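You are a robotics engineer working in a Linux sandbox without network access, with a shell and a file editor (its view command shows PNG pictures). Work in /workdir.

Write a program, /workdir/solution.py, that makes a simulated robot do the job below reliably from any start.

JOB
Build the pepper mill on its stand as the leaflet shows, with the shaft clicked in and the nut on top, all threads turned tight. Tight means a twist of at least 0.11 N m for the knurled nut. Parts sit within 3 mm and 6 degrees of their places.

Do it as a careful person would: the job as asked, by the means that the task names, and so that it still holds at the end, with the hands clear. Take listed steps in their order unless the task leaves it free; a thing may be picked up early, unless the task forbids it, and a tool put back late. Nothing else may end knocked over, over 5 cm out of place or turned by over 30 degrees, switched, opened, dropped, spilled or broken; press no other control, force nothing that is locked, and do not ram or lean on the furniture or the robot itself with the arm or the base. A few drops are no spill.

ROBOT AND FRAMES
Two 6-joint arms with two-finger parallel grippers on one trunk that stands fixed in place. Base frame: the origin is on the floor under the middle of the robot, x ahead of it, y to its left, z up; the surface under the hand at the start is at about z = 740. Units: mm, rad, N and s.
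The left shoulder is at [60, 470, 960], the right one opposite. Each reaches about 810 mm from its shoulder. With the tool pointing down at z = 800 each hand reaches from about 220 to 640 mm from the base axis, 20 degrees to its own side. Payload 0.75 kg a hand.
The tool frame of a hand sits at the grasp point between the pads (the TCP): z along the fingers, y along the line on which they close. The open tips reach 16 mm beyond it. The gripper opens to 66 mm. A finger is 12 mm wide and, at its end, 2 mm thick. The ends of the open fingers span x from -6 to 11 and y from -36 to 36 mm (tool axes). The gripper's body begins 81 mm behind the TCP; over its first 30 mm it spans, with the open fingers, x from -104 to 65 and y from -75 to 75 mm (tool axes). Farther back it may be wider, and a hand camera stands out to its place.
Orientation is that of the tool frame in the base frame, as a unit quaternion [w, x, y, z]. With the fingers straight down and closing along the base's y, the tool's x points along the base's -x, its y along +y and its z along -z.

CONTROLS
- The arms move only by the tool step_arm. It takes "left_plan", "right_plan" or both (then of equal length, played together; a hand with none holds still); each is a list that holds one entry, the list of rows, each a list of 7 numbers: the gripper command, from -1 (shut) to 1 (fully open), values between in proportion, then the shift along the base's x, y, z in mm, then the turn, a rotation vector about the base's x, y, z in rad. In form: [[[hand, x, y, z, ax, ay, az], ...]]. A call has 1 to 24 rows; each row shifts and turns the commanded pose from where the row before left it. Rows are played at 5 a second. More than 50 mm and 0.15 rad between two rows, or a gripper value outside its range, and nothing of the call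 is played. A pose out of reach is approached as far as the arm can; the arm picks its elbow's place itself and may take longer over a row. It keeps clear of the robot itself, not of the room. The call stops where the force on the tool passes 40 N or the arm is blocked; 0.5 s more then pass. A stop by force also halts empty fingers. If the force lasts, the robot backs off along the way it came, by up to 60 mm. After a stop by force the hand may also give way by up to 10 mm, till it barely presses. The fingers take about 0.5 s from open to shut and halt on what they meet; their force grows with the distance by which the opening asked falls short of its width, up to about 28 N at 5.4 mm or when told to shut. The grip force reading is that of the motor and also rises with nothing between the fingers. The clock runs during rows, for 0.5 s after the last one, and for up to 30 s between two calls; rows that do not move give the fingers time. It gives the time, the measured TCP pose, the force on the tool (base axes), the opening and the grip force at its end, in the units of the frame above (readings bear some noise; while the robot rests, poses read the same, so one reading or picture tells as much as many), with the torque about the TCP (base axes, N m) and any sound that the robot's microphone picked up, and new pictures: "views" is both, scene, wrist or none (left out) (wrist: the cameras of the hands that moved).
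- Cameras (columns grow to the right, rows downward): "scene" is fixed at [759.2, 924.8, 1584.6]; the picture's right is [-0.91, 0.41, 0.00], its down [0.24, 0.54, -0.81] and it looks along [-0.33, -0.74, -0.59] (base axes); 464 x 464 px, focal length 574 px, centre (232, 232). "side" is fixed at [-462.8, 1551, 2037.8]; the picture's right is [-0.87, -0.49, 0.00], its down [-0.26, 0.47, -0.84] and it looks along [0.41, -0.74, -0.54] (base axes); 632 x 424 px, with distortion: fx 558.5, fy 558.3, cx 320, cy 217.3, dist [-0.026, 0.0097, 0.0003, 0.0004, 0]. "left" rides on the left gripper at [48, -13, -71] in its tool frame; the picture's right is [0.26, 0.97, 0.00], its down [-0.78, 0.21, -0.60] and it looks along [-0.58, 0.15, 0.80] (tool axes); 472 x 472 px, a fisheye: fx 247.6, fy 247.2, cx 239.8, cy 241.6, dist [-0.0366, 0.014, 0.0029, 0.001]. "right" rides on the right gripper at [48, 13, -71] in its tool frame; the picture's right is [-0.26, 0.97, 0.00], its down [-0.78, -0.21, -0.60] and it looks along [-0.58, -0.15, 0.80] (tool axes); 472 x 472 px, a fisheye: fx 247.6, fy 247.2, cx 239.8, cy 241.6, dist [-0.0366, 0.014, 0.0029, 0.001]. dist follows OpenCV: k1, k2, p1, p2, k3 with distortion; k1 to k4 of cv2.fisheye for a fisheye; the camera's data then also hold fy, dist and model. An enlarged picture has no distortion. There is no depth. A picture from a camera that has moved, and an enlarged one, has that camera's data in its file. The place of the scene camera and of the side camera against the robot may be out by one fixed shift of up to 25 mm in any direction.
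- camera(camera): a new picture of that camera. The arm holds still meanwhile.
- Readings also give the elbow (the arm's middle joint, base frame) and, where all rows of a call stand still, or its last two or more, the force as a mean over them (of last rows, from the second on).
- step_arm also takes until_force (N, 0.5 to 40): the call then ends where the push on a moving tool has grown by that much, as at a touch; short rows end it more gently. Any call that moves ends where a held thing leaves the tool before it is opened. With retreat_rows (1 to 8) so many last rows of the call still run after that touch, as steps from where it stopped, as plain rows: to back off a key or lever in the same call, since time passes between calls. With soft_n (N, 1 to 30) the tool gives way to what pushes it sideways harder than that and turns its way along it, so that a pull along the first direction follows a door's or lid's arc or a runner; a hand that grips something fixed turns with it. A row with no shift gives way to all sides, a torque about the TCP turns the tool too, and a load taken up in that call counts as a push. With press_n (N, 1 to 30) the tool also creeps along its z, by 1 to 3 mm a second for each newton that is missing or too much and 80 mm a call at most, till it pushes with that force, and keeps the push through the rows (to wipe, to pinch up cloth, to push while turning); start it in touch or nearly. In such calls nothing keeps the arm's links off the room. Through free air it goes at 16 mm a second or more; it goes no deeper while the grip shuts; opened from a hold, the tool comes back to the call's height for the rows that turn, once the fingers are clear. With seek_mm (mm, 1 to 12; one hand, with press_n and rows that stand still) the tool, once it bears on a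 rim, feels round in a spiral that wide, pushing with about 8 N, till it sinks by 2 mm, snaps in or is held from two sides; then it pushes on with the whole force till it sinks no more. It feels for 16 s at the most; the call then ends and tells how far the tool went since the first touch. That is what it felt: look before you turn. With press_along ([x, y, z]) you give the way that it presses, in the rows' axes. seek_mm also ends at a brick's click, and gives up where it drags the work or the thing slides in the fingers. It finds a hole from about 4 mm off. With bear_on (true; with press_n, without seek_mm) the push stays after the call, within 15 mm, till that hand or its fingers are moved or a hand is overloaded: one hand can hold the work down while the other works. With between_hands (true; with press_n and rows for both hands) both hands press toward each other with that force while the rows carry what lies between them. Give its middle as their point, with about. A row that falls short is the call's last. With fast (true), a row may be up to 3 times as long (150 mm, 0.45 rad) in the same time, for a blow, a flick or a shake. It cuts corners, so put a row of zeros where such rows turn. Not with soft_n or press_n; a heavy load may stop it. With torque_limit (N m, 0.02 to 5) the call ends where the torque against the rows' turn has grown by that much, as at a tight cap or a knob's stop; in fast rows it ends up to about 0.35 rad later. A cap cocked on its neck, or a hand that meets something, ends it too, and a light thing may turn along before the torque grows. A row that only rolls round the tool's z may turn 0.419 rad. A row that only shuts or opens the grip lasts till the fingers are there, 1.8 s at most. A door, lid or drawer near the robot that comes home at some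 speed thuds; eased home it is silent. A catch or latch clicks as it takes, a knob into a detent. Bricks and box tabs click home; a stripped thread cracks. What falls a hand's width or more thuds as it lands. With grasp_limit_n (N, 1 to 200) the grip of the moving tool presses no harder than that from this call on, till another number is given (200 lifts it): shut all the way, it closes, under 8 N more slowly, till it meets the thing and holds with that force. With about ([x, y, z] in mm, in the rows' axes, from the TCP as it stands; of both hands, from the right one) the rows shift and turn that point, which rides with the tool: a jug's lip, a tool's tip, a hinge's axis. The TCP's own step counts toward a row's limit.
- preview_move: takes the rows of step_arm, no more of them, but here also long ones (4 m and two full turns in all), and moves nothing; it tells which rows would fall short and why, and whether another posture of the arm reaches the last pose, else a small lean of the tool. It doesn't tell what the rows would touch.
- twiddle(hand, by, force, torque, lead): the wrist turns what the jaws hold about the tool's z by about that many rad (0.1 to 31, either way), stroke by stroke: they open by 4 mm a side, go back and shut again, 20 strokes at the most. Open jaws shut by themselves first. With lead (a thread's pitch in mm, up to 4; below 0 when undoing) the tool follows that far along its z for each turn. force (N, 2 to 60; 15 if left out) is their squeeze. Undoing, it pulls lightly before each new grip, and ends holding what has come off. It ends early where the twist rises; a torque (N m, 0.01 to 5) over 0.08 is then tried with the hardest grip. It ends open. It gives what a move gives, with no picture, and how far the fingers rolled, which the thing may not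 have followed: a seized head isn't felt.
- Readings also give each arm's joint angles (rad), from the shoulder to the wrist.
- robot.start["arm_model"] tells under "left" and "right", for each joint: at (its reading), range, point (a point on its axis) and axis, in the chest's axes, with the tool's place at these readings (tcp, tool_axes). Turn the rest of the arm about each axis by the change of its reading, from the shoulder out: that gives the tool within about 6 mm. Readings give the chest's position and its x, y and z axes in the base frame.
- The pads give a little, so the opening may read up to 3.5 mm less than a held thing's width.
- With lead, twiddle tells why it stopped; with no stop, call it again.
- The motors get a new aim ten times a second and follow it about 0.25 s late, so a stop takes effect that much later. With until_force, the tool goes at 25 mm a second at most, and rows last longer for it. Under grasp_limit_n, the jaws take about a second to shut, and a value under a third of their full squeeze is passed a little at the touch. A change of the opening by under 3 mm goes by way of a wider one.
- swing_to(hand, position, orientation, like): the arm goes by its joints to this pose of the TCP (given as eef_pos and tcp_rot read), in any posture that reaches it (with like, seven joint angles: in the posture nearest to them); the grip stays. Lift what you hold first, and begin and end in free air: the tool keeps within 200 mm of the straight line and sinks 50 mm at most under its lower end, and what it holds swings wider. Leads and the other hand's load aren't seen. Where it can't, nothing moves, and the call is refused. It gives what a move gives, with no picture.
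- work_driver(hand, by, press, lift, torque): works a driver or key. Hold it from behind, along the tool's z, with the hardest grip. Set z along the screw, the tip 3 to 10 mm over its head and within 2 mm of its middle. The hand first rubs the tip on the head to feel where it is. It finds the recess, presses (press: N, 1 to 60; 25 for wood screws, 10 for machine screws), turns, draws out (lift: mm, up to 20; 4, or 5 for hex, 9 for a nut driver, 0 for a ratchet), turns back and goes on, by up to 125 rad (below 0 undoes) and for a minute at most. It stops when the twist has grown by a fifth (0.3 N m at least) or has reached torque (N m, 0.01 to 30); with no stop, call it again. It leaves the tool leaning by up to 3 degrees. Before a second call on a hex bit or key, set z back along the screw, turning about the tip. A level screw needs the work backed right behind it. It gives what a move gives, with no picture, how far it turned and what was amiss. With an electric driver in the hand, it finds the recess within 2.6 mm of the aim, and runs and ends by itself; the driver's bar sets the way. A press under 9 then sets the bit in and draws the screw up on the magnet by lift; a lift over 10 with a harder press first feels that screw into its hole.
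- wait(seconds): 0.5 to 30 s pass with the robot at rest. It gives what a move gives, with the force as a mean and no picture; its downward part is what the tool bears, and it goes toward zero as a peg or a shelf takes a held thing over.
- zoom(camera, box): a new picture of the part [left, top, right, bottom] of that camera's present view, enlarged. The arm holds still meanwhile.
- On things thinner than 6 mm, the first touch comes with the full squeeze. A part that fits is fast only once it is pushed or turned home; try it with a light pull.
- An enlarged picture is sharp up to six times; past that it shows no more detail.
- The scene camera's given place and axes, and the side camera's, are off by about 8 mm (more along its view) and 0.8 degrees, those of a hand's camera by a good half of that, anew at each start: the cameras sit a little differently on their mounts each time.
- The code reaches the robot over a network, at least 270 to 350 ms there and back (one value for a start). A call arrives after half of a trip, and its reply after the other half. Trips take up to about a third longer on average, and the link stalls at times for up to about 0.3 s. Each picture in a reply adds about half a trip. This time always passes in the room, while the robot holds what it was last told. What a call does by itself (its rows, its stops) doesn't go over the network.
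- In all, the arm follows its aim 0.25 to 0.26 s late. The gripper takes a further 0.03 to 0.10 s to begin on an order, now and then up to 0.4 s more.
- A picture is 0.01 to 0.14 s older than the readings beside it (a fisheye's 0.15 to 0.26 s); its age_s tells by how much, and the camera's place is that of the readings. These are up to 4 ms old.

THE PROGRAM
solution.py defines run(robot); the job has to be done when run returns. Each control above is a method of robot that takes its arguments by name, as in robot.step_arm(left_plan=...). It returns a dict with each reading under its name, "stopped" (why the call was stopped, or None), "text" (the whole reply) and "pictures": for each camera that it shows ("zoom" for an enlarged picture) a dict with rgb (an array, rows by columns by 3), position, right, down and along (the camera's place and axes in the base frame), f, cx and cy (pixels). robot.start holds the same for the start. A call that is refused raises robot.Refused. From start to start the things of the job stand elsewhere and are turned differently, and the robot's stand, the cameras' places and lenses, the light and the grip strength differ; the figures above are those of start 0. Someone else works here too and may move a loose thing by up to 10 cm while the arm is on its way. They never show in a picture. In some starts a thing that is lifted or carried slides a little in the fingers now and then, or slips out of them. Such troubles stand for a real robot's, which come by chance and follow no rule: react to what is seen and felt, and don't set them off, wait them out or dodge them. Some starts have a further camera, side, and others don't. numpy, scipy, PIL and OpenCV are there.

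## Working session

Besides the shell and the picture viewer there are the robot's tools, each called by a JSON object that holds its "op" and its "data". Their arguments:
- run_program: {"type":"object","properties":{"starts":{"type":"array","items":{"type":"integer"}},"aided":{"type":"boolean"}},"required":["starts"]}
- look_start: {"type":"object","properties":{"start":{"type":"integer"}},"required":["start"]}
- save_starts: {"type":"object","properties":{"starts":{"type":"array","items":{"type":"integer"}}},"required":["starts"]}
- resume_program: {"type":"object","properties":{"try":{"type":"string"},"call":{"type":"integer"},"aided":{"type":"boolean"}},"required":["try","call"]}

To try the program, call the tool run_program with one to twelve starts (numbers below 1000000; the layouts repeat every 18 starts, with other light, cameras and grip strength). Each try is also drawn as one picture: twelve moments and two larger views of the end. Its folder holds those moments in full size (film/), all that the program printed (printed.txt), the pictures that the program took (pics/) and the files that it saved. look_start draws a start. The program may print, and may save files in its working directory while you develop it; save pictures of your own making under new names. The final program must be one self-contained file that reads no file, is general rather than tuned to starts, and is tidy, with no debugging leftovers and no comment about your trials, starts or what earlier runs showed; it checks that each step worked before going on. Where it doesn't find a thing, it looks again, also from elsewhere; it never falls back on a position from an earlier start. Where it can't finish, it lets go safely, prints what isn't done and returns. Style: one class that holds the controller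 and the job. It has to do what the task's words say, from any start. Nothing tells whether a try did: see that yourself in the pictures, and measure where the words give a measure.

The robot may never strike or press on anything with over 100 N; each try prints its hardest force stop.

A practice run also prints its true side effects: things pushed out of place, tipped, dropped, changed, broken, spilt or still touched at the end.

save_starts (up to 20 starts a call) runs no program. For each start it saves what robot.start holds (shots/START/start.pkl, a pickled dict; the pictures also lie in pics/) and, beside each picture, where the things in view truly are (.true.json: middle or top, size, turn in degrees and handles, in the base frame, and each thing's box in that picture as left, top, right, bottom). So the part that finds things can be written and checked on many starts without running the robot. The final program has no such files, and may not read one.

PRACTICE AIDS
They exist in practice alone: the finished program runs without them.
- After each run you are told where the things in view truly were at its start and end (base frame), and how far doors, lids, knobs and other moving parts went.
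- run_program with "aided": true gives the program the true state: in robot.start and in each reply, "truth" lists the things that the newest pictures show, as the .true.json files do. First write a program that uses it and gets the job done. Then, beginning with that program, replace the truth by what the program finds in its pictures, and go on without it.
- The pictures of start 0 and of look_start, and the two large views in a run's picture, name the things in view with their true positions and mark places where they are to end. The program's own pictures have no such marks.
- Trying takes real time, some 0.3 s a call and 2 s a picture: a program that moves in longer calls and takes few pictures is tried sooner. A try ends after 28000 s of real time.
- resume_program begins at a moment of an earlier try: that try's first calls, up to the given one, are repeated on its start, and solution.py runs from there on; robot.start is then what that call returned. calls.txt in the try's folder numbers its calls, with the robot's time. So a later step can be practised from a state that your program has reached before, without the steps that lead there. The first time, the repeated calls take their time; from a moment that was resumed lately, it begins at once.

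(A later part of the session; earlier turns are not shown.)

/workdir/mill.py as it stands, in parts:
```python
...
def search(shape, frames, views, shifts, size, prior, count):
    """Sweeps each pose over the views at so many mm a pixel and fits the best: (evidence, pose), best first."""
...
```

```bash
cd /workdir; W=170 dev/lg 030_start43 | grep -v "stops so far: 2, the hardest at 40 N'\]" | sed -n '/put_foot/,/put_band/p' | grep -v "^\[[0-9 s]*\] s[a-z_]* \['stop" | sed 's/; the commanded pose is now the measured one//; s/the held thing left the tool/LEFT/' | cut -c1-160
```

```text
[354 622s] CHECKPOINT put_foot real 1690 cpu 324
[360 632s] inspect band e[-4.5 2.9 2.4] lean 0.2/0 score 0.84 0.31 left v [91, 92]
[360 632s] plan band 7.5 left [5.51 2.28 20.26] lean 44 True
[365 643s] grasp band e[-5.5 3.8 2.5] lean 0.3/0 score 0.38 [-0.9 0.9 0.1 -0. -0.2 -0.] left v [93]
[370 650s] at grip left [456.4 387.1 772.5] [0.8 0.2 0.3 0.1 0.1 -0.1] F [7.6, 1.6, -1.7] M [-0.15, 0.29, -0.12] o 66.0 0.0
[371 652s] shut left [456.4 385.4 773.9] [0.8 -1.5 1.7 -0.4 -0.1 0.1] F [6.7, -0.5, 0.3] M [0.0, 0.06, -0.03] o 50.2 21.7
[372 654s] STOPPED step_arm stopped in row 4 (left hand): LEFT
[373 655s] TROUBLE the band is not in the fingers
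[382 667s] inspect band e[-5.9 3.6 2.2] lean 0.2/0 score 0.97 0.35 left v [94, 95]
[382 667s] plan band 7.6 left [5.85 -1.16 20.26] lean 44 True
[386 676s] grasp band e[-5.9 4.1 2.5] lean 0.3/0 score 0.34 [0.1 0.5 0.3 -0. -0.2 -0.] left v [96]
[392 684s] at grip left [458.6 396. 772.3] [-1.9 0. 0. -0.1 0.4 -0.] F [-10.1, -0.4, 1.5] M [0.21, -0.28, 0.08] o 65.7 0.0
[393 686s] shut left [458.9 395.5 772.6] [-1.5 -0.5 0.3 -0.2 0.4 -0.2] F [-6.1, -0.5, 0.5] M [0.11, -0.19, 0.06] o 52.1 22.1
[395 688s] in hand band e[-20. 15.7 36.4] lean 0.5/0 score 0.06 [0. -0.5 0.4 0.3 -0.8 0.3] left v [97]
[395 688s] in hand loose band e[-20. 15.7 36.3] lean 1.8/0 score 0.05 [-0. -0.2 0.5 1.6 -0.4 1.6] left v [98]
[395 688s] TROUBLE the band is not seen in the fingers
[397 692s] STOPPED step_arm stopped in row 1 (left hand): LEFT
[405 702s] inspect band e[-6.6 3.7 0.9] lean 167.9/0 score 0.26 0.13 left v [99, 100]
[411 712s] sightings band [([473.0, 376.0], 0.8), ([425.0, 546.0], 0.27), ([432.0, 288.0], 0.21)]
[415 723s] inspect band e[-5.3 4.1 2.3] lean 0.1/0 score 1.02 0.36 left v [104, 105]
[415 723s] plan band 7.7 left [2.28 -5.51 20.26] lean 44 True
[419 732s] grasp band e[-5. 4.2 2.4] lean 0.2/0 score 0.34 [0.3 0.1 0.1 0.1 -0.1 0.] left v [106]
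[422 737s] at grip left [474.2 385.4 773.] [0.6 -0.1 0.8 -0. -0.2 0.1] F [-2.8, -0.1, 3.9] M [-0.07, 0.26, -0.15] o 65.7 0.1
[423 738s] shut left [474.4 385.2 773.1] [0.8 -0.3 0.9 -0.1 -0.2 0.2] F [-4.7, 1.2, 6.8] M [-0.11, -0.04, 0.02] o 51.5 21.9
[424 740s] STOPPED step_arm stopped in row 4 (left hand): LEFT
[425 741s] TROUBLE the band is not in the fingers
[434 753s] inspect band e[-5.3 3.6 2.2] lean 0.0/0 score 0.85 0.31 left v [107, 108]
[434 753s] plan band 7.7 left [-1.16 -5.85 20.26] lean 44 True
[438 762s] grasp band e[-5.6 3.9 2.2] lean 0.2/0 score 0.35 [-0.2 0.3 -0.1 0.1 -0.2 0.] left v [109]
[442 768s] at grip left [470.7 387.4 771.3] [-0.3 0.6 -0.7 0.2 -0. -0.2] F [3.3, -0.5, -3.4] M [0.17, -0.25, 0.21] o 65.3 0.0
[443 770s] shut left [470.6 387. 771.9] [-0.4 0.1 -0. 0.2 -0. -0.2] F [6.0, 0.9, 0.1] M [0.01, 0.0, -0.02] o 52.1 22.0
[445 771s] in hand band e[-6.2 4. 2.3] lean 2.5/3 score 0.32 [1.2 0.1 1.2 -1.7 0.3 -1.6] left v [110]
[445 771s] CHECKPOINT held_band real 1880 cpu 357
[449 777s] sight score 0.23 [0.4 -0.1 -0.7 -0. -0. -0.] left v [111, 112]
[450 777s] in hand band e[-2.5 3.7 1.6] lean 0.5/1 score 0.37 [0.1 -0. -0.1 -0.2 0.1 -0.2] left v [113]
[452 782s] above band [-0.1 0.3 173.7 -0.1 -0.3 -0.1] F [0.7, -0.9, 4.0] o 51.8 true [1. 1. 174.5] tilt 0 yaw 60.0
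[453 786s] lower 14 band [-0.1 -0.2 14.8 -0. 0.1 0.3] F [2.7, -0.1, 3.7] o 51.8 true [0. 1. 15.5] tilt 0 yaw 61.0
[459 793s] lower 0 band [-0.7 -0.9 2.1 -0.3 0.2 -0.2] F [-3.4, 2.3, 5.6] o 51.8 true [0. 0. 3.5] tilt 3 yaw 60.0
[460 795s] lower 0 band [0.1 -1.3 0.5 -0.6 0.1 -0.1] F [-7.8, 7.1, 9.6] o 51.5 true [0. -1. 1.5] tilt 5 yaw 60.0
[469 807s] seat band e[-1.7 2.1 0.3] lean 4.5/5 score 0.31 [1.8 -1.9 0.1 4.4 0.1 0.] left v [114, 115]
[475 816s] grasp band e[-2.4 2.1 0.9] lean 4.7/5 score 0.34 [-0.7 0. 0.6 0.2 -0.2 -0.] left v [116]
[479 822s] at grip left [441.2 72.3 821.9] [0.1 -0.5 -0.9 -0.2 0.2 -0.2] F [3.4, -4.8, -5.0] M [-0.21, -0.04, -0.25] o 66.0 0.0
[480 824s] shut left [441. 72.6 822.6] [-0.1 -0.3 -0.2 -0.1 0.2 -0.1] F [5.7, -10.3, 0.0] M [0.0, -0.06, -0.1] o 51.8 21.8
[483 832s] in hand band e[-3.5 1.8 1.6] lean 0.4/1 score 0.38 [-1.3 -0.8 0.1 -3.1 -1.4 -3.3] left v [117]
[490 843s] sight score 0.23 [0.4 0.1 0.2 0. -0. -0.1] left v [118, 119]
[491 843s] in hand band e[-2.3 3.3 1.6] lean 3.1/4 score 0.36 [-2.2 -0.6 0.1 -1.9 -0.2 -2.1] left v [120]
[493 848s] above band [0.1 1. 172.7 0.4 0.1 0.3] F [14.4, -6.7, 0.4] o 51.2 true [1. 2. 173.5] tilt 2 yaw -70.0
[494 852s] lower 14 band [-0.7 0.1 13.6 -0. 0.1 0.] F [1.7, -0.8, 3.1] o 51.2 true [0. 1. 15.5] tilt 1 yaw -70.0
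[499 858s] lower 0 band [0.5 -1.6 1.8 -0.4 -0.2 -0.3] F [0.1, 0.0, 5.0] o 51.2 true [1. -1. 3.5] tilt 1 yaw -70.0
[500 860s] lower 0 band [0.9 -1.8 1.4 -0.5 -0.2 0.] F [-1.3, 1.3, 8.3] o 51.2 true [1. -1. 3.5] tilt 2 yaw -70.0
[509 872s] seat band e[-2.5 2.5 0.8] lean 0.2/0 score 0.23 [0.6 -1.2 -1.7 0.1 0.2 0.] left v [121, 122]
[509 872s] CHECKPOINT put_band real 2052 cpu 364
```

```bash
cd /workdir; cat > dev/st_grip.py <<'E'
import glob,re,sys,collections
rows=collections.defaultdict(list)
for f in sorted(sum([glob.glob('/workdir/runs/%s_start*/log.txt'%r) for r in sys.argv[1:]],[])):
    L=open(f).read().split('\n'); run=f.split('/')[-2].replace('_start','/')
    for i,l in enumerate(L):
        if '] shut ' in l:
            name=[x for x in L[:i] if '] grasp ' in x][-1].split()[3]
            o,g=l.split(' o ')[1].split()
            nxt=[x for x in L[i+1:i+400]]
            end=next((k for k,x in enumerate(nxt) if '] shut ' in x or 'CHECKPOINT put' in x),len(nxt))
            lost=any('left the tool' in x for x in nxt[:end])
            rows[name].append('%s%s'%(o,'!'+run if lost else ''))
for n,v in rows.items(): print(n,' '.join(sorted(v)))
E
python3 dev/st_grip.py 029 030
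```

```text
shaft 4.0 4.0 4.1 4.2 4.2 4.2 4.2 4.2 4.2 4.2 4.2 4.2 4.2 4.2 4.2 4.2 4.2 4.2 4.2 4.2 4.2 4.2 4.2 4.2 4.2 4.2 4.2 4.2 4.2 4.2 4.2 4.2 4.2 4.2 4.2 4.2 4.2 4.2 4.2 4.2 4.2 4.2 4.2 4.2 4.2 4.2 4.2 4.2 4.2 4.2 4.2 4.2 4.2 4.2 4.2 4.2 4.2 4.2 4.2!029/41 4.3 4.3 4.3 4.3 4.3 4.3 4.3 4.3 4.3 4.4 4.5 6.0 6.0
ring 29.9 29.9 30.0 30.0 30.3 30.4 30.5 30.5 30.6 30.7 30.7 30.7 30.8 30.8 30.8 30.8 30.9
spring 10.8 10.9 10.9 10.9 10.9 10.9 11.0 11.0 11.0 11.2 11.2 11.2 11.2 11.2 11.2 11.3 11.4 11.4
foot 53.1 53.2 53.2 53.3 53.5 53.5 53.6 53.6 53.8 53.8 53.9 54.0 54.1 54.2 54.3 54.4 54.5 54.6 54.8
band 50.2!030/43 50.7 51.5!030/41 51.5!030/43 51.8 52.1 52.1 52.1 52.1!030/43 52.2 52.2 52.2 52.2 52.2 52.3 52.4 52.6 52.6 52.8 52.8 52.8!029/47 52.9 53.2!030/39 53.5 53.6 53.7
waist 44.2 44.5 44.6 45.0 45.1 45.1 45.2 45.3 45.3 45.4 45.5 45.5 45.5 45.8 46.0 46.0 46.3
window 50.0 50.1 50.2 50.2 50.2 50.2 50.3 50.4 50.4 50.5 50.5 50.5 50.8 51.1 51.4 51.4 51.5 51.5
shoulder 52.9 53.0 53.0 53.2 53.5 53.6 53.8 53.8 53.9 54.1 54.1 54.2 54.5 54.6 54.7 54.8 54.8
bush 36.0!030/41 36.5 36.6 36.6 36.8 36.9 36.9 37.0 37.0 37.0 37.1 37.2 37.6 37.7 37.7 37.7
plate 11.5!029/40 12.4 12.5 12.5 12.5 12.5 12.5 12.5 12.5!030/43 12.7 12.7 12.7 12.8 12.8 13.0
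head 53.2 53.7 53.8 53.8 53.8 53.8 53.8 53.9 54.0 54.1 54.3 54.5 54.5 54.5
nut 20.4 20.5 20.5 20.5 20.5 20.5 20.5 20.5 20.5 20.5 20.5 20.6 20.6 20.7 20.8 20.9 21.0
```

```bash
cd /workdir; cat > dev/st_hand.py <<'E'
import glob,re,sys,collections
import numpy as np
for f in sorted(sum([glob.glob('/workdir/runs/%s_start*/log.txt'%r) for r in sys.argv[1:]],[])):
    L=open(f).read().split('\n'); run=f.split('/')[-2].replace('_start','/'); out=[]
    for i,l in enumerate(L):
        m=re.search(r'\] in hand (\w+) .*score (\S+) \[(.*?)\]',l)
        if m and m[1]!='loose':
            v=np.array(m[3].split(),float)
            if i+1<len(L) and 'in hand loose' in L[i+1]:
                m2=re.search(r'score (\S+) \[(.*?)\]',L[i+1])
                if float(m2[1])>1.12*float(m[2]): v=np.array(m2[2].split(),float)
            if np.linalg.norm(v[:3])>2.8 or np.abs(v[3:]).max()>3: out.append('%s%s %s'%(m[1],'' if 'shut' in ''.join(L[i-3:i]) else '*',' '.join('%.0f'%x for x in v)))
    print(run,' | '.join(out))
E
python3 dev/st_hand.py 029 030; for r in 39 41 42 43 45 46 48 50 51 53; do echo "== $r: $(grep TROUBLE runs/030_start$r/log.txt | sed 's/.*TROUBLE the//' | tr '\n' ';') $(grep -c relay runs/030_start$r/log.txt) relays; $(grep -c 'grasp ' runs/030_start$r/log.txt) grasps; $(tail -1 runs/030_start$r/log.txt)"; done
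```

```text
029/36 window* 2 0 -3 -0 2 -0
029/38 shaft 2 0 -0 -0 -3 -0 | shaft* -1 0 4 0 -1 0 | spring 1 0 -3 0 1 0 | shoulder* 0 0 -1 0 -4 0
029/40 plate* 4 2 1 0 0 0 | plate* -2 -3 -1 0 14 0
029/41 shaft -1 1 4 0 5 1 | shaft 2 0 6 0 -1 -0 | shaft* -1 1 2 -1 -3 0 | shaft* -2 -1 6 -1 -0 -0 | shaft* -5 -1 9 -1 -1 -0 | shaft 1 -0 1 -0 -3 -1 | shaft 3 0 2 -0 -2 -0
029/42 shaft* 6 -0 -6 0 0 0 | shaft 8 -0 -8 0 1 1 | shaft 8 -1 -9 -0 0 0 | shaft -2 -0 2 -0 -0 -0 | shaft -6 0 6 -1 -2 -1 | shaft 7 -1 -6 0 0 0 | shaft -4 -0 2 -0 -1 -0 | shaft -4 -0 3 -0 -1 -0 | shaft -3 -0 4 -0 -1 -0 | shaft -10 -0 11 -0 -2 -0 | shaft* 4 -0 -4 0 0 0 | shaft -8 -0 6 -1 -1 -1 | shaft -11 -0 10 -0 -1 -0 | shaft* 4 -0 -4 0 0 0 | shaft 7 -0 -7 -0 1 0 | shaft -2 0 2 -0 4 1 | shaft* -4 -0 4 -0 -1 -0 | shaft -4 -0 2 -0 -1 -0 | shaft -5 -0 4 -0 -1 -0 | shaft* 2 -0 -2 -0 -0 -0 | shaft -3 -0 2 -1 3 1 | shaft -3 -0 2 -1 3 1
029/43 
029/44 
029/47 shaft* -4 1 -1 -0 -2 -0 | shaft* 1 -0 0 -0 -8 -0 | spring* -0 -0 3 -0 -0 0 | band* -2 2 -1 1 -2 1 | band* -4 2 0 -0 15 -0 | band* -3 0 1 -3 -1 -3 | band* -3 4 1 4 -2 4 | window 2 2 -2 -1 0 -1
029/49 
029/55 band -2 3 0 3 0 3 | waist -1 0 -4 0 0 0
030/39 spring 2 1 -2 0 0 0
030/41 shaft* -4 0 4 -0 -0 -0 | spring 2 1 -3 0 0 0
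030/42 shaft -2 -1 2 -1 -2 -1 | shaft* -2 -0 2 -0 -0 0 | shaft* 0 -0 1 -0 -4 -0 | head* 1 -0 -1 0 3 -1
030/43 shaft -3 -0 1 0 1 -0 | shaft -2 -0 2 1 -38 1 | shaft* 3 0 5 0 -1 0 | spring 3 0 -3 0 0 0 | band -1 -1 0 -3 -1 -3
030/45 shoulder* 2 0 2 0 -3 0 | nut* -1 -0 0 0 4 0
030/46 
030/48 shaft -1 0 4 -0 4 -0 | spring 2 0 -3 -0 1 -0 | shoulder* 1 0 -0 -0 -4 -0 | bush* -2 -0 3 0 4 0
030/50 spring 3 1 -2 0 1 0 | shoulder* 1 0 0 0 -5 0
030/51 shaft* -1 0 6 -0 -0 0 | spring* -1 -0 3 0 1 0 | bush* -2 -0 2 0 -0 0
030/53 waist* -2 0 3 -0 -2 -0
== 39:  arm was stopped on its way; band is nowhere to be found; band is nowhere to be found; 0 relays; 5 grasps; [564 999s] real 2135 cpu 387 mem 311
== 41:  arm was stopped on its way; bush is not in the fingers; bush is nowhere to be found; bush is nowhere to be found; 1 relays; 11 grasps; [721 1166s] real 2546 cpu 411 mem 315
== 42:  nut is not between the fingers; 0 relays; 13 grasps; [1128 1845s] real 4250 cpu 221 mem 315
== 43:  band is not in the fingers; band is not seen in the fingers; band is not in the fingers; plate is not in the fingers;[776 1291s] TROUBLE no grip on the plate is within reach;[784 1330s] TROUBLE no grip on the plate is within reach;[792 1366s] TROUBLE no grip on the plate is within reach;[800 1404s] TROUBLE no grip on the plate is within reach;[808 1442s] TROUBLE no grip on the plate is within reach; 2 relays; 16 grasps; [811 1473s] real 3051 cpu 548 mem 321
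== 45:  0 relays; 12 grasps; [773 1323s] real 3176 cpu 213 mem 376
== 46:  spring is no longer there; 0 relays; 13 grasps; [828 1468s] real 3431 cpu 233 mem 366
== 48:  nut cannot be set down in this grip; nut is not between the fingers; 1 relays; 14 grasps; [1010 1667s] real 3899 cpu 258 mem 312
== 50:  0 relays; 12 grasps; [800 1284s] real 3051 cpu 221 mem 352
== 51:  0 relays; 12 grasps; [862 1423s] real 3654 cpu 217 mem 311
== 53:  0 relays; 12 grasps; [901 1450s] real 3493 cpu 220 mem 313
```

```bash
cd /workdir; f(){ grep -v "stops so far: 2, the hardest at 40 N'\]" | grep -v "^\[[0-9 s]*\] s[a-z_]* \['stop" | sed 's/; the commanded pose is now the measured one//; s/the held thing left the tool/LEFT/' | cut -c1-${1:-160}; }; W=200 dev/lg 030_start43 | sed -n '/put_bush/,/1330s/p' | f;  W=200 dev/lg 030_start43 | sed -n '/ready/,/put_shaft/p' | f 150 | head -60
```

```text
[693 1159s] CHECKPOINT put_bush real 2558 cpu 392
[698 1167s] inspect plate e[0.5 6. 4.] lean 0.1/0 yaw 0.8 score 0.97 0.34 right v [159, 160]
[698 1167s] plan plate 6.1 right [-4.15 -4.15 21.92] lean 42 True
[704 1180s] grasp plate e[1.3 5.2 4.5] lean 0.1/0 yaw 0.8 score 0.35 [0.7 -0.8 0.5 0. 0. 0.] right v [161]
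[706 1182s] at grip right [587.7 -265.6 777.2] [-0.8 -0.2 0.8 0.1 0.3 0.] F [-11.5, -2.8, 4.8] M [0.04, 0.25, 0.26] o 41.9 0.1
[707 1184s] shut right [588.7 -265.6 777.2] [0.2 -0.3 0.8 0.2 -0. -0.1] F [-7.6, -1.7, 4.8] M [0.04, 0.14, 0.14] o 12.5 22.0
[709 1186s] in hand plate e[0.7 5.3 3.9] lean 0.4/0 yaw 0.7 score 0.25 [-0.7 0.3 -0.2 -0.2 -0.1 -0.] right v [162]
[709 1186s] in hand loose plate e[0.7 5.3 4.] lean 0.4/0 yaw -0.0 score 0.28 [-0.7 0.3 -0.3 -0.8 -0.1 0.5] right v [163]
[709 1186s] CHECKPOINT held_plate real 2598 cpu 398
[714 1192s] sight score 0.28 [0.3 -0.2 2.6 -0. -0. -0.2] right v [164, 165]
[715 1192s] in hand plate e[-2.1 4.8 1.7] lean 0.1/1 yaw -0.2 score 0.28 [-0.2 0. 0.1 0.2 -0. 0.1] right v [166]
[715 1192s] in hand loose plate e[-2.1 4.8 1.7] lean 0.2/1 yaw -0.1 score 0.27 [-0.2 0. 0.1 0.3 -0. 0.2] right v [167]
[716 1195s] STOPPED step_arm stopped in row 4 (right hand): LEFT
[716 1195s] step_arm ['heard: thud', 'stops so far: 2, the hardest at 40 N', 'stopped in row 4 (right hand): LEFT']
[720 1200s] above plate [-0.3 -0.2 51.9 0.1 -0.2 0.3] F [-4.0, -6.1, -3.5] o 0.0 true [82. -45. -183.] tilt 0 yaw -51.0
[721 1202s] lower 42 plate [0.1 -0.6 44.3 0. -0.3 0.1] F [0.7, 1.1, 5.1] o 0.0 true [82. -45. -183.] tilt 0 yaw -51.0
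[721 1202s] TROUBLE the plate is not in the fingers
[734 1220s] seat plate e[-91.2 62.5 193.] lean 24.6/0 yaw -11.6 score 0.11 [-6.6 10.4 7.2 -22.8 -9.3 2.7] left v [168, 169]
[739 1227s] seat plate e[-92.8 58.3 188.3] lean 15.7/0 yaw -22.9 score 0.09 [-7.9 7.5 2.1 -8.5 -13. -8.5] left v [170, 171]
[750 1245s] seat plate e[-90.7 36.3 246.7] lean 17.9/0 yaw -3.7 score 0.06 [-7.8 -15.2 60.7 -15.7 9. 10.5] right v [172, 173]
[757 1259s] inspect plate e[-65. -12.8 8.7] lean 89.9/0 yaw -18.0 score -0.41 0.10 right v [174, 175]
[767 1276s] sightings plate [([528.0, 34.0], 0.99)]
[776 1291s] inspect plate e[-1.5 4.4 2.4] lean 0.1/0 yaw -0.1 score 1.04 0.35 left v [179, 180]
[776 1291s] plan plate inf left [3.5 -0. -2.14] lean 170 False
[776 1291s] TROUBLE no grip on the plate is within reach
[90 118s] CHECKPOINT ready real 938 cpu 224
[90 118s] [('stand', np.float64(0.95), np.float64(4.0)), ('shaft', np.float64(0.71), np.float64(524.0)), ('ring', np.float64(1.03), np.float64(5.0)), 
[98 159s] inspect stand e[-2.2 3.4 3.8] lean 0.2/0 yaw 0.2 score 1.00 0.40 left v [34, 35]
[103 167s] inspect shaft e[27.6 511.5 36.5] lean 89.8/108 score 0.25 0.14 left v [36, 37]
[109 176s] sightings shaft [([368.0, -119.0], 0.68), ([420.0, 263.0], 0.66), ([407.0, 490.0], 0.6), ([394.0, -358.0], 0.6), ([379.0, 262.0], 0.59), ([
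[115 214s] inspect shaft e[0.8 1.2 0.8] lean 108.7/108 score 0.87 0.42 left v [41, 42]
[115 214s] plan shaft inf left [5.47 -0. 50.5] lean 80 False
[115 214s] relay 8.4 right [5.47 -0. 43.5] lean 100 [[-1.825161889165843e-16, -0.9935718556765875, -0.11320321376790671], [362.0, -151.16070360808533,
[123 256s] grasp shaft e[1.4 3.8 2.2] lean 108.3/108 score 0.34 [1. 1.9 0.6 -0.8 0.3 -0.7] right v [43]
[129 264s] at grip right [332.4 -127.3 763.] [-0.7 -1.3 -0.2 -0.3 0. -0.1] F [-2.2, -2.0, 1.1] M [0.29, -0.08, 0.02] o 23.4 0.1
[130 265s] shut right [332.4 -127.5 762.9] [-0.7 -1.6 -0.3 -0.3 0. -0.1] F [-0.2, 0.5, 1.4] M [0.13, -0.17, 0.04] o 4.3 22.8
[132 267s] in hand shaft e[4.1 3.4 2.9] lean 106.5/108 score 0.17 [-3.1 -0.5 1.1 0.2 1.2 -0.] right v [44]
[132 267s] in hand loose shaft e[3.5 3.7 5.2] lean 104.6/108 score 0.15 [-3.2 -0.4 0.7 0.2 3. 0.2] right v [45]
[135 272s] in hand shaft e[1.1 5.6 4.9] lean 98.7/98 score 0.11 [3.5 -0.2 1.8 -0.1 -2.5 0.8] right v [46]
[135 272s] in hand loose shaft e[1.5 28. -27.] lean 134.1/98 score 0.20 [-2. -0.2 1.6 0.7 -37.9 0.6] right v [47]
[141 282s] STOPPED step_arm stopped in row 1 (right hand): the force on the tool passed its limit at 40 N (the readings are from after the stop)
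[143 285s] STOPPED step_arm stopped in row 6 (right hand): the force on the tool passed its limit at 40 N (the readings are from after the stop)
[144 286s] set down shaft [2.3 2.8 14.1 -0. -0.8 0.2] F [-6.1, -8.9, 0.0] o 4.3 true [-84. -344. -69.] tilt 74 yaw 0.0
[153 300s] inspect shaft e[1.6 5. 3.3] lean 96.3/97 score 0.72 0.38 right v [48, 49]
[153 300s] plan shaft 8.8 right [5.97 -0. 49.58] lean 44 True
[153 300s] relay 4.4 right [6.05 -0. 49.37] lean 46 [[0.0, 0.0, 1.0], [362.0, -200.0, 742.9355037724789]]
[159 314s] grasp shaft e[0.4 4.2 2.2] lean 97.0/97 score 0.30 [-0.4 -0.8 0.3 0.7 0.2 -0.4] right v [50]
[162 319s] at grip right [363.8 -198.8 770.6] [-0.4 -0. 0. -0.1 0.2 -0.1] F [-6.4, -2.7, 5.3] M [0.13, 0.09, 0.14] o 24.1 0.0
[163 321s] shut right [364.9 -198.4 770.7] [0.7 0.4 0.1 0. -0.3 -0.3] F [-1.2, -3.7, 4.6] M [0.18, 0.15, 0.15] o 4.3 22.2
[165 322s] in hand shaft e[2. 3.7 1.2] lean 97.5/96 score 0.33 [-0.1 -0.5 -0.4 -0.3 -1. -0.4] right v [51]
[165 322s] in hand loose shaft e[2. 3.7 1.1] lean 97.5/96 score 0.32 [-0.1 -0.5 -0.4 -0.3 -1. -0.4] right v [52]
[169 329s] in hand shaft e[1.1 8.1 2.1] lean 2.5/1 yaw -0.3 score 0.13 [-3.4 -1.6 1.4 -0.1 -2.3 -0.3] right v [53]
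[169 329s] in hand loose shaft e[2.4 2.4 4.1] lean 1.3/1 yaw -0.5 score 0.28 [2.7 0. 5. 0.1 -1.1 0.1] right v [54]
[173 336s] set down shaft [0.5 -0.5 0.9 -0.2 -0.2 -0.] F [-7.3, -13.1, 12.0] o 4.3 true [-87. -278. -12.] tilt 2 yaw 34.0
[184 351s] inspect shaft e[-0.3 4.7 3.2] lean 0.7/0 yaw -5.4 score 1.09 0.43 right v [55, 56]
[184 351s] plan shaft 6.9 right [0. 5.87 49.79] lean 42 True
[191 363s] grasp shaft e[0.7 3.2 3.] lean 0.4/0 yaw -4.6 score 0.28 [-0.5 -0.1 -0.2 0.8 0.8 0.8] right v [57]
[194 368s] at grip right [360.1 -197.7 792.] [-0.6 -0.4 -0.8 -0. 0.3 -0.2] F [-1.3, -0.4, 3.7] M [-0.21, 0.06, -0.23] o 24.4 0.0
[195 370s] shut right [361.4 -198. 792.1] [0.7 -0.7 -0.8 -0.2 0.1 0.1] F [1.4, 4.2, 4.7] M [-0.16, 0.08, -0.15] o 4.3 22.2
[197 371s] in hand shaft e[1.5 4.4 2.9] lean 1.4/1 yaw -0.5 score 0.35 [-0.3 -0.4 -0.7 -0.1 -0.9 -0.4] right v [58]
[197 371s] in hand loose shaft e[1.5 4.4 2.9] lean 1.4/1 yaw -0.5 score 0.37 [-0.3 -0.4 -0.7 -0.1 -0.9 -0.4] right v [59]
[197 371s] CHECKPOINT held_shaft real 1315 cpu 307
[202 378s] sight score 0.16 [0.9 1. -2.1 -0. 0. -0.1] right v [60, 61]
[203 378s] in hand shaft e[-0.8 6.3 2.9] lean 0.7/1 yaw -0.7 score 0.31 [0.3 0. -0.6 -0. -0.2 -0.2] right v [62]
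[203 378s] in hand loose shaft e[-0.8 6.3 2.9] lean 0.7/1 yaw -0.7 score 0.31 [0.3 0.1 -0.6 -0. -0.2 -0.2] right v [63]
[211 389s] above shaft [0.4 0.6 13.9 0.3 -0.1 -0.2] F [-3.3, -9.1, 2.2] o 4.3 true [0. -3. 12.] tilt 2 yaw 116.0
[212 392s] lower 4 shaft [1. 1.2 10.5 0.2 -0.2 -0.3] F [-6.4, -10.6, 7.6] o 4.3 true [4. 0. 9.] tilt 2 yaw 115.0
[213 397s] stirred shaft [-0.4 -0.1 6.3 -0.1 0.2 -0.4] F [7.0, 14.5, -7.9] o 4.3 true [2. -2. 5.] tilt 2 yaw 116.0
[214 399s] lower 4 shaft [-0.5 -0.2 4.4 -0. 0.3 -0.3] F [-0.1, -0.1, 2.5] o 4.3 true [2. -2. 3.] tilt 2 yaw 116.0
[215 401s] press shaft [-0.7 0.9 1.6 0.2 -0.1 -0.1] F [-4.3, -2.0, 8.9] o 4.3 true [0. 0. 0.] tilt 0 yaw 115.0
[218 405s] CHECKPOINT put_shaft real 1370 cpu 308
```

```bash
cd /workdir; for r in 42 48; do echo == $r; W=215 dev/lg 030_start$r | sed -n '/put_head/,$p' | grep -v "in hand loose\|at grip\|CHECKPOINT held" | sed -E 's/ M \[[^]]*\]//; s/ shaft \[[^]]*\] [0-9]+ [-0-9.]+//' | cut -c1-185; done | head -120
```

```text
== 42
[707 1182s] CHECKPOINT put_head real 2517 cpu 207
[714 1193s] inspect nut e[1.8 -1.5 0.2] lean 0.2/0 score 0.87 0.23 right v [152, 153]
[714 1193s] plan nut 4.9 right [2.25 -5.43 18.92] lean 42 True
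[719 1205s] grasp nut e[3.3 -1.8 -1.] lean 0.2/0 score 0.21 [1.5 -0.3 -1.2 -0.1 0.1 0.] right v [154]
[723 1211s] shut right [316.6 -155.4 757.3] [0.1 -0.8 -0.6 -0.1 0.2 0.2] F [-7.8, -6.1, 4.6] o 20.5 32.9
[725 1213s] in hand nut e[3.7 -1.5 -0.3] lean 0.9/1 score 0.25 [0.5 -0.1 -0.7 0.4 -0.5 0.3] right v [155]
[731 1221s] sight score 0.23 [2.9 -0.1 0.4 -0. 0. -0.1] right v [156, 157]
[732 1221s] in hand nut e[4.9 -4.5 -2.] lean 0.9/1 score 0.24 [-0.5 -0. 0.3 -0.1 0.5 -0.] right v [158]
[737 1229s] step_arm ['heard: snap']
[740 1232s] above nut [-0.3 -0.6 13.5 -0.3 0.2 -0.] F [19.4, 15.7, 2.2] o 20.5 true [0. -2. 14.] tilt 1 yaw -142.0
[741 1235s] step_arm ['heard: pop']
[741 1235s] lower 4 nut [-0.5 1.1 3.7 0.3 -0.1 -0.2] F [3.7, 3.9, 0.5] o 20.5 true [0. 0. 4.] tilt 0 yaw -142.0
[752 1251s] seat nut e[4.7 -5.3 -0.8] lean 0.9/0 score 0.27 [-0.1 0.1 0.6 0.7 -0.1 -0.] right v [159, 160]
[752 1251s] CHECKPOINT put_nut real 2635 cpu 214
[752 1251s] stroke plan right 9 45.99999999999997
[762 1266s] nut nut e[4.6 -4. -2.1] lean 0.5/0 score 0.22 [-0.1 1.3 3.7 0.1 -0.2 -0.] right v [161, 162, 163]
[762 1266s] head head e[4.4 -2.9 -1.5] lean 1.0/0 score 0.20 [0.6 1.5 -0.7 0.6 -0.5 -0.] right v [164, 165, 166]
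[772 1282s] nut grip right [584.3 -27.6 983.6] [-0. -0.6 -0. 0.1 -0.2 0.1] F [-18.4, -12.5, -3.7] o 35.0 0.1
[775 1288s] stroke 0.0 [0.02 0.05] strain 0.01 nut z 4.0 tilt 0 yaw 158.0 tip-nut [7.8 -2.7 -4.6] o 20.8 33.3
[784 1300s] nut grip right [583.6 -27.1 984.3] [-0.7 -0.1 0.8 0.1 0. 0.3] F [-6.6, -3.9, -1.1] o 34.8 0.0
[787 1306s] stroke 0.2 [-0.05 0.01] strain 0.00 nut z 4.0 tilt 0 yaw 96.0 tip-nut [6.5 -2.5 0.3] o 20.5 33.6
[790 1311s] nut grip right [584.2 -26.7 982.9] [-0.1 0.3 -0.6 0.1 0.1 0.4] F [21.9, 15.2, 2.1] o 34.5 0.0
[793 1316s] stroke 0.3 [-0.06 -0.02] strain 0.00 nut z 4.0 tilt 0 yaw 36.0 tip-nut [7.9 -2.3 -4.7] o 20.8 33.2
[798 1323s] nut grip right [584.6 -27.4 984.] [0.2 -0.4 0.7 0.1 -0.3 -0.1] F [7.1, 5.7, -2.3] o 34.8 0.0
[801 1329s] stroke 0.5 [0. -0.08] strain 0.00 nut z 4.0 tilt 0 yaw -25.0 tip-nut [7.4 -2.6 -3.4] o 20.8 33.1
[809 1340s] nut grip right [584.7 -27.5 983.3] [0.4 -0.5 0.1 0.1 -0.1 -0.1] F [8.8, 6.2, -2.3] o 34.8 0.2
[812 1345s] stroke 0.7 [0. 0.04] strain 0.00 nut z 3.0 tilt 0 yaw -84.0 tip-nut [7.2 -2.2 -3.4] o 20.8 32.8
[815 1350s] nut grip right [583.8 -27.3 981.8] [-0.5 -0.3 -1.2 0.1 -0.1 -0.1] F [-18.2, -10.8, -3.9] o 34.8 0.0
[818 1356s] stroke 0.8 [-0.02 0.01] strain 0.00 nut z 3.0 tilt 0 yaw -144.0 tip-nut [6.9 -3. -5.1] o 20.8 33.5
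[825 1365s] nut grip right [584.4 -27.1 983.9] [0.1 -0.1 1. 0. 0. -0.] F [19.1, 13.3, 0.3] o 34.8 0.1
[828 1371s] stroke 1.0 [-0.06 0.] strain 0.00 nut z 3.0 tilt 0 yaw 156.0 tip-nut [7.8 -2.6 -3.4] o 20.8 33.1
[831 1376s] nut grip right [584.2 -26.5 983.6] [-0.2 0.5 0.8 0.1 0. 0.3] F [-9.7, -5.4, -1.3] o 34.8 0.1
[834 1381s] stroke 1.2 [0.02 -0.04] strain 0.00 nut z 3.0 tilt 0 yaw 95.0 tip-nut [8.2 -2.5 -3.3] o 20.8 32.8
[837 1387s] nut grip right [584.5 -26.7 982.5] [0.2 0.3 -0.1 0.1 0. 0.2] F [-17.4, -12.8, -4.5] o 34.8 0.1
[840 1392s] stroke 1.3 [-0.03 -0.01] strain 0.00 nut z 3.0 tilt 0 yaw 35.0 tip-nut [7.8 -2.1 -4.1] o 20.8 32.8
[848 1403s] nut grip right [584. -26.7 982.7] [-0.3 0.3 0.3 0.3 -0.1 0.1] F [-18.3, -11.8, -3.9] o 34.8 0.1
[851 1408s] stroke 1.5 [-0.04 -0.02] strain 0.00 nut z 3.0 tilt 0 yaw -26.0 tip-nut [7.8 -2.6 -3.9] o 20.8 32.7
[854 1413s] nut grip right [584.3 -27.7 982.2] [-0.1 -0.7 -0.1 -0.1 -0.1 0.4] F [-17.8, -11.2, -2.8] o 34.8 0.1
[857 1418s] stroke 1.7 [0.01 0.04] strain 0.00 nut z 3.0 tilt 0 yaw -87.0 tip-nut [6.7 -3.1 -4.6] o 20.5 32.7
[867 1432s] nut grip right [583.1 -27.8 981.6] [-1.3 -0.7 -0.6 0. 0.1 0.2] F [-15.3, -9.4, -1.2] o 34.5 0.1
[870 1437s] stroke 1.8 [-0.02 0.02] strain 0.00 nut z 3.0 tilt 0 yaw -148.0 tip-nut [7.9 -2.9 -4.9] o 20.5 33.2
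[875 1444s] nut grip right [584.1 -27.6 981.9] [-0.2 -0.5 -0.1 -0.3 -0.2 -0.] F [-12.5, -8.2, -1.2] o 35.5 0.0
[878 1450s] stroke 2.0 [0.01 0.02] strain 0.00 nut z 2.0 tilt 1 yaw 150.0 tip-nut [7.7 -2.1 -4.1] o 20.5 33.1
[881 1455s] nut grip right [584.1 -26.2 982.3] [-0.3 0.8 0.3 0.2 0.4 0.3] F [-18.5, -11.8, -2.9] o 35.5 0.1
[884 1460s] stroke 2.2 [0. 0.01] strain 0.00 nut z 2.0 tilt 0 yaw 88.0 tip-nut [8.8 -1.9 -4.7] o 20.5 33.6
[894 1474s] nut grip right [583.9 -27.7 976.6] [-0.4 -0.6 -5.2 -0.2 0.3 -0.1] F [2.2, 0.3, 3.1] o 35.5 0.1
[897 1479s] stroke 2.3 [0.02 -0.02] strain 0.00 nut z 2.0 tilt 0 yaw 28.0 tip-nut [7.2 -3.1 -10.5] o 20.5 33.1
[904 1489s] nut grip right [585. -27.6 982.4] [0.7 -0.5 0.7 0.2 0.1 0.2] F [11.1, 9.1, -2.5] o 35.5 0.0
[907 1494s] stroke 2.5 [0.01 -0.04] strain 0.00 nut z 2.0 tilt 1 yaw -33.0 tip-nut [7. -2.6 -3.4] o 20.5 33.1
[914 1504s] nut grip right [584.2 -26.8 981.7] [-0.1 0.2 0.2 0.1 -0. 0.2] F [20.1, 13.5, 1.6] o 35.5 0.1
[917 1509s] stroke 2.7 [0.02 0.01] strain 0.00 nut z 2.0 tilt 0 yaw -93.0 tip-nut [8.1 -2.8 -5.1] o 20.5 32.6
[927 1522s] nut grip right [585.2 -26.7 984.6] [0.8 0.3 3.2 0.3 -0.2 -0.1] F [16.8, 10.7, 3.0] o 35.5 0.1
[929 1525s] step_arm ['heard: snap']
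[930 1527s] stroke 2.8 [0.01 0.09] strain 0.04 nut z 2.0 tilt 0 yaw -153.0 tip-nut [7.7 -2.4 -2.6] o 20.5 32.9
[931 1529s] step_arm ['heard: pop']
[940 1541s] nut grip right [584.7 -29. 976.6] [0.3 -1.9 -4.7 -0.3 0.5 -0.2] F [1.8, 0.7, -6.0] o 35.5 0.2
[943 1546s] stroke 3.0 [-0.01 -0.02] strain 0.00 nut z 2.0 tilt 1 yaw 145.0 tip-nut [6.4 -3.4 -7.5] o 20.5 32.9
[944 1547s] step_arm ['heard: snap']
[946 1551s] nut grip right [583.7 -26.9 981.8] [-0.7 0.1 0.6 0. 0.3 0.5] F [11.2, 9.7, -0.4] o 35.5 0.0
[947 1553s] step_arm ['heard: pop']
[948 1555s] step_arm ['heard: snap']
[949 1557s] step_arm ['heard: pop']
[949 1557s] stroke 3.2 [0.02 -0.03] strain 0.00 nut z 2.0 tilt 0 yaw 84.0 tip-nut [8. -2.1 -4.7] o 20.5 33.5
[954 1564s] nut grip right [583.9 -27.7 980.7] [-0.5 -0.7 -0.3 -0. -0. 0.] F [15.7, 10.4, 0.1] o 35.5 0.0
[956 1568s] step_arm ['heard: snap']
[957 1570s] stroke 3.3 [-0.02 0.] strain 0.00 nut z 1.0 tilt 0 yaw 24.0 tip-nut [7. -3.1 -4.1] o 20.5 32.9
[958 1571s] step_arm ['heard: pop']
[963 1578s] nut grip right [583.8 -26.9 980.2] [-0.6 0.2 -0.7 -0.2 -0.1 -0.1] F [-17.7, -13.1, -3.2] o 35.5 0.1
[966 1584s] stroke 3.5 [-0.01 -0.01] strain 0.00 nut z 1.0 tilt 0 yaw -36.0 tip-nut [8.2 -2.9 -4.7] o 20.5 32.9
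[973 1593s] nut grip right [583.5 -27. 981.2] [-0.9 -0. 0.4 -0.1 0.2 -0.] F [13.8, 8.4, -0.8] o 35.5 0.1
[976 1598s] stroke 3.7 [0.03 -0.02] strain 0.00 nut z 1.0 tilt 0 yaw -97.0 tip-nut [7.3 -3. -3.1] o 20.5 33.1
[980 1605s] nut grip right [584.7 -27.2 981.8] [0.4 -0.2 1.2 -0.3 -0.4 0.2] F [-15.2, -9.3, -2.6] o 35.5 0.0
[983 1610s] stroke 3.8 [0.03 -0.01] strain 0.00 nut z 1.0 tilt 0 yaw -157.0 tip-nut [7.8 -2.4 -3.8] o 20.5 32.8
[986 1616s] nut grip right [584.5 -27.8 980.2] [0.2 -0.8 -0.3 0.1 -0. -0.2] F [21.7, 14.6, 1.8] o 35.5 0.1
[989 1621s] stroke 4.0 [-0.06 0.] strain 0.00 nut z 1.0 tilt 0 yaw 142.0 tip-nut [7.1 -3.3 -4.8] o 20.5 33.0
[990 1623s] step_arm ['heard: snap']
[992 1627s] nut grip right [584.4 -27.5 980.3] [0.1 -0.4 -0. -0. -0. 0.] F [-18.3, -11.5, -3.3] o 35.5 0.1
[994 1630s] step_arm ['heard: pop']
[995 1632s] step_arm ['heard: snap']
[995 1632s] stroke 4.2 [0.01 -0.02] strain 0.00 nut z 1.0 tilt 0 yaw 83.0 tip-nut [7.7 -2.6 -4.3] o 20.5 32.4
[1005 1645s] nut grip right [587.4 -25.4 989.2] [3.1 1.6 9. 0.6 -1. -0.] F [3.5, 1.5, -3.1] o 35.5 0.0
[1006 1647s] step_arm ['heard: pop']
[1006 1647s] TROUBLE the nut is not between the fingers
[1018 1666s] seat nut e[4.4 -5.4 -1.1] lean 1.2/0 score 0.24 [-0.3 -1.2 -2.1 1. 0. -0.] right v [167, 168]
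[1018 1666s] CHECKPOINT put_nut real 3742 cpu 218
[1018 1666s] stroke plan right 9 45.99999999999997
[1028 1681s] nut nut e[4.7 -3.6 -2.8] lean 0.3/0 score 0.26 [0. 0.4 0.7 0.1 0.1 -0.] right v [169, 170, 171]
[1028 1681s] head head e[4.4 -3.4 -2.3] lean 0.3/0 score 0.18 [-0.5 0.5 0.1 -0. 0. -0.] right v [172, 173, 174]
[1032 1691s] nut grip right [585.1 -27.1 980.5] [0.7 -0.5 0.6 0.2 -0. 0.] F [22.1, 13.3, 1.3] o 35.0 0.1
[1033 1692s] step_arm ['heard: snap']
[1035 1696s] step_arm ['heard: pop']
[1035 1696s] stroke 0.0 [0.03 0.] strain 0.00 nut z 1.0 tilt 0 yaw 22.0 tip-nut [7.7 -2.3 -4.2] o 20.5 32.7
[1036 1697s] step_arm ['heard: snap']
[1038 1701s] nut grip right [584.5 -26.4 978.9] [0.1 0.2 -0.9 0. -0.1 0.4] F [21.3, 15.1, 2.0] o 35.5 0.0
[1039 1703s] step_arm ['heard: pop']
[1040 1705s] step_arm ['heard: snap']
[1041 1706s] step_arm ['heard: pop']
[1041 1706s] stroke 0.2 [0.06 0.05] strain 0.03 nut z 0.0 tilt 0 yaw -37.0 tip-nut [8. -2.7 -3.3] o 20.5 33.3
[1042 1708s] step_arm ['heard: snap']
[1044 1712s] nut grip right [584.6 -26.5 979.8] [0.2 0.1 0.2 0.1 0.1 -0.] F [-17.4, -11.2, -3.3] o 35.5 0.1
[1046 1715s] step_arm ['heard: pop']
[1047 1717s] stroke 0.3 [-0.02 0.] strain 0.00 nut z 0.0 tilt 0 yaw -96.0 tip-nut [8.1 -3.1 -4.2] o 20.5 32.7
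[1050 1722s] nut grip right [583.8 -26.6 978.9] [-0.5 -0. -0.7 -0. 0.1 -0.1] F [21.4, 14.5, 1.5] o 35.5 0.2
[1053 1727s] stroke 0.5 [0.06 0.04] strain 0.01 nut z 0.0 tilt 0 yaw -156.0 tip-nut [7.4 -2.6 -5.2] o 20.5 33.2
[1058 1735s] nut grip right [584.6 -26.5 980.1] [0.3 0. 0.7 -0.4 -0.2 -0.1] F [20.9, 15.1, 1.6] o 35.5 0.1
[1061 1740s] stroke 0.7 [-0.04 0.04] strain 0.00 nut z 0.0 tilt 0 yaw 145.0 tip-nut [8.8 -3. -4.2] o 20.5 33.1
[1065 1746s] nut grip right [583.8 -26.5 979.5] [-0.6 0.1 0.1 0. 0.2 0.3] F [0.2, 1.3, -4.7] o 35.5 0.1
[1068 1752s] step_arm ['heard: snap']
[1068 1752s] stroke 0.8 [0.02 -0.] strain 0.00 nut z 0.0 tilt 0 yaw 85.0 tip-nut [8. -2.6 -2.4] o 20.5 32.6
[1073 1759s] nut grip right [584.3 -26.5 980.] [-0.1 0.1 0.5 0.1 -0. -0.] F [-16.9, -10.7, -2.9] o 35.5 0.0
[1074 1761s] step_arm ['heard: pop']
[1075 1762s] step_arm ['heard: snap']
[1076 1764s] stroke 1.0 [-0.03 0.] strain 0.00 nut z 0.0 tilt 0 yaw 26.0 tip-nut [7.9 -3.1 -4.5] o 20.5 32.9
[1077 1766s] step_arm ['heard: pop']
[1080 1771s] nut grip right [584.5 -26.2 980.9] [0.1 0.4 1.4 -0.2 -0.3 0.1] F [9.0, 5.5, 3.1] o 35.5 0.0
[1081 1772s] step_arm ['heard: snap']
[1082 1774s] step_arm ['heard: pop']
[1083 1776s] step_arm ['heard: snap']
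[1083 1776s] stroke 1.2 [0.01 0.] strain 0.00 nut z 0.0 tilt 0 yaw -34.0 tip-nut [7.9 -2.8 -3.] o 20.5 33.1
```

```bash
cd /workdir; g(){ grep -v "in hand loose\|at grip\|CHECKPOINT held\|heard" | sed -E 's/ M \[[^]]*\]//; s/ shaft \[[^]]*\] [0-9]+ [-0-9.]+//; s/ F \[[^]]*\]//' | cut -c1-150; }; W=215 dev/lg 030_start42 | sed -n '/1776s. stroke/,$p' | g; echo; W=215 dev/lg 030_start48 | sed -n '/put_head/,$p' | g | grep -v "stroke.*strain 0.0" | awk '!/nut grip/ || /\[[-0-9. ]*[2-9]\.[0-9]* [-0-9.]* [-0-9.]* [-0-9.]*\] o/' | head -70
```

```text
[1083 1776s] stroke 1.2 [0.01 0.] strain 0.00 nut z 0.0 tilt 0 yaw -34.0 tip-nut [7.9 -2.8 -3.] o 20.5 33.1
[1086 1782s] nut grip right [584.4 -26.7 979.6] [-0. -0.1 0.2 0.1 0.3 0.3] o 35.5 0.1
[1089 1787s] stroke 1.3 [-0.05 -0.02] strain 0.00 nut z 0.0 tilt 0 yaw -94.0 tip-nut [7.7 -2.8 -4.] o 20.5 33.2
[1092 1792s] nut grip right [584.7 -25.9 979.9] [0.3 0.7 0.5 0.1 0. 0.3] o 35.5 0.0
[1095 1797s] stroke 1.5 [0.04 0.09] strain 0.04 nut z -1.0 tilt 0 yaw -153.0 tip-nut [8.5 -2.7 -3.] o 20.5 32.9
[1105 1810s] nut grip right [583.9 -26.4 981.] [-0.5 0.2 1.5 0.1 0.2 0.1] o 35.5 0.0
[1108 1816s] stroke 1.7 [0.22 0.22] strain 0.39 nut z -1.0 tilt 0 yaw 160.0 tip-nut [7.3 -2.6 -3.7] o 21.0 32.9
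[1118 1827s] nut nut e[5.1 -3.1 -1.9] lean 0.4/0 score 0.22 [0.4 -0.6 -0.6 0.2 -0. -0.] right v [175, 176, 177]
[1118 1827s] head head e[4.7 -3.2 -2.] lean 0.3/0 score 0.18 [-0.2 -0.7 0.3 -0. -0. -0.] right v [178, 179, 180]
[1118 1827s] CHECKPOINT screwed0 real 4219 cpu 221
[1123 1836s] press 3 True nut z -1.0 tilt 0 yaw 160.0 tip-nut [6.7 -1.1 10.2] o 0.0 26.4
[1124 1838s] press 6 True nut z -1.0 tilt 0 yaw 160.0 tip-nut [7.5 -0.7 10.4] o 0.0 25.7
[1128 1845s] real 4250 cpu 221 mem 315

[690 1115s] CHECKPOINT put_head real 2460 cpu 237
[698 1127s] inspect nut e[-2.2 4.8 1.6] lean 0.3/0 score 0.91 0.25 right v [158, 159]
[698 1127s] plan nut 18.7 right [3.13 -1.3 21.2] lean 54 False
[703 1139s] grasp nut e[-2.4 4. -0.1] lean 0.3/0 score 0.28 [-0.2 -0.8 -1.7 0. -0.1 0.] right v [160]
[707 1145s] shut right [362.7 -250.7 769.7] [0.3 0.2 -1.4 0. 0.1 0.1] o 20.9 29.9
[709 1147s] in hand nut e[-2. 2. 1.2] lean 1.8/1 score 0.30 [0.9 0.4 -1.8 -0.2 -1.4 0.2] right v [161]
[709 1147s] TROUBLE the nut cannot be set down in this grip
[716 1158s] in hand nut e[-7.7 6.5 0.6] lean 0.6/3 score 0.28 [0.3 -0. 0.1 -0. 0.4 0.] right v [162]
[718 1162s] set down nut [0.8 1.4 -1.3 0.1 -0. 0.1] o 20.9 true [-134. -41. -221.] tilt 2 yaw 159.0
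[731 1181s] inspect nut e[-5.6 4.8 3.8] lean 0.3/0 score 0.90 0.24 left v [163, 164]
[731 1181s] plan nut 4.1 left [2.25 -5.43 18.92] lean 42 True
[738 1196s] grasp nut e[-6.3 4.2 3.6] lean 0.2/0 score 0.27 [-0.6 -0.6 -0.2 0.1 0.1 -0.] left v [165]
[741 1201s] shut left [414.7 46.1 763.3] [0.8 0.1 0.9 0.2 0.1 -0.1] o 20.5 30.0
[743 1202s] in hand nut e[-5.9 4. 3.3] lean 1.5/1 score 0.22 [-0.3 0.5 0.9 -0. 2. -0.] left v [166]
[751 1215s] sight score 0.28 [-0.6 0. 0.5 0. -0. 0.1] left v [168, 169]
[752 1215s] in hand nut e[-5.4 9.4 4.3] lean 0.8/2 score 0.18 [1. -0.3 -1.3 0.3 -0.6 0.2] left v [170]
[755 1221s] above nut [0. -0.3 14.2 0.1 0.1 -0.] o 20.5 true [1. -1. 12.] tilt 1 yaw -111.0
[756 1224s] lower 4 nut [2. -1. 5.1 -0.3 -1.1 -0.2] o 20.5 true [2. -1. 4.] tilt 1 yaw -112.0
[764 1233s] seat nut e[-5.8 8.5 4.4] lean 1.4/0 score 0.24 [0.1 0.2 0.6 -0.2 -0.8 -0.] left v [172, 173]
[764 1233s] CHECKPOINT put_nut real 2649 cpu 252
[764 1233s] stroke plan left 17 41.99999999999997
[773 1246s] nut nut e[-3.6 8.4 5.5] lean 0.3/0 score 0.12 [2.1 0.1 6.1 -0. 0.3 -0.] left v [174, 175, 176]
[773 1246s] head head e[-4.2 7. 5.] lean 0.4/0 score 0.07 [2.3 -1. 0.6 0.1 0.1 0.] left v [177, 178, 179]
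[803 1302s] nut grip left [544.4 82.6 1007.7] [0.1 -0.8 16.6 -1. -0.8 0.2] o 35.5 0.0
[804 1303s] TROUBLE the nut is not between the fingers
[818 1323s] seat nut e[-6.4 8.7 4.4] lean 1.3/0 score 0.28 [-2.6 0.3 -0.2 -0.6 -0.5 -0.] left v [180, 181]
[818 1323s] CHECKPOINT put_nut real 2823 cpu 255
[818 1323s] stroke plan left 17 45.99999999999997
[828 1338s] nut nut e[-4.6 8.2 4.2] lean 0.9/0 score 0.16 [-0.8 -0.2 4.2 -0.2 -0.3 -0.] left v [182, 183, 184]
[828 1338s] head head e[-5.1 7.9 5.2] lean 0.4/0 score 0.13 [-0.7 -0.1 0.2 0.4 0.1 0.] left v [185, 186, 187]
[987 1632s] stroke 5.3 [0.11 0.25 0.15] strain 0.39 nut z -1.0 tilt 0 yaw 178.0 tip-nut [-5. 3.1 2.9] o 20.8 30.0
[997 1646s] nut nut e[-5.4 8.5 3.3] lean 0.6/0 score 0.17 [-0.8 0.3 -1.9 0.1 -0.1 0.] left v [188, 189, 190]
[997 1646s] head head e[-5.6 8.3 3.2] lean 0.5/0 score 0.13 [-0.4 0.3 -1. 0. 0.1 -0.] left v [191, 192, 193]
[997 1646s] CHECKPOINT screwed0 real 3864 cpu 258
[1005 1658s] press 3 True nut z -1.0 tilt 0 yaw 179.0 tip-nut [-3.1 5.9 15.6] o 0.0 23.5
[1006 1660s] press 6 True nut z -1.0 tilt 0 yaw 179.0 tip-nut [-2.3 4.8 15.7] o 0.0 23.6
[1010 1667s] real 3899 cpu 258 mem 312
```

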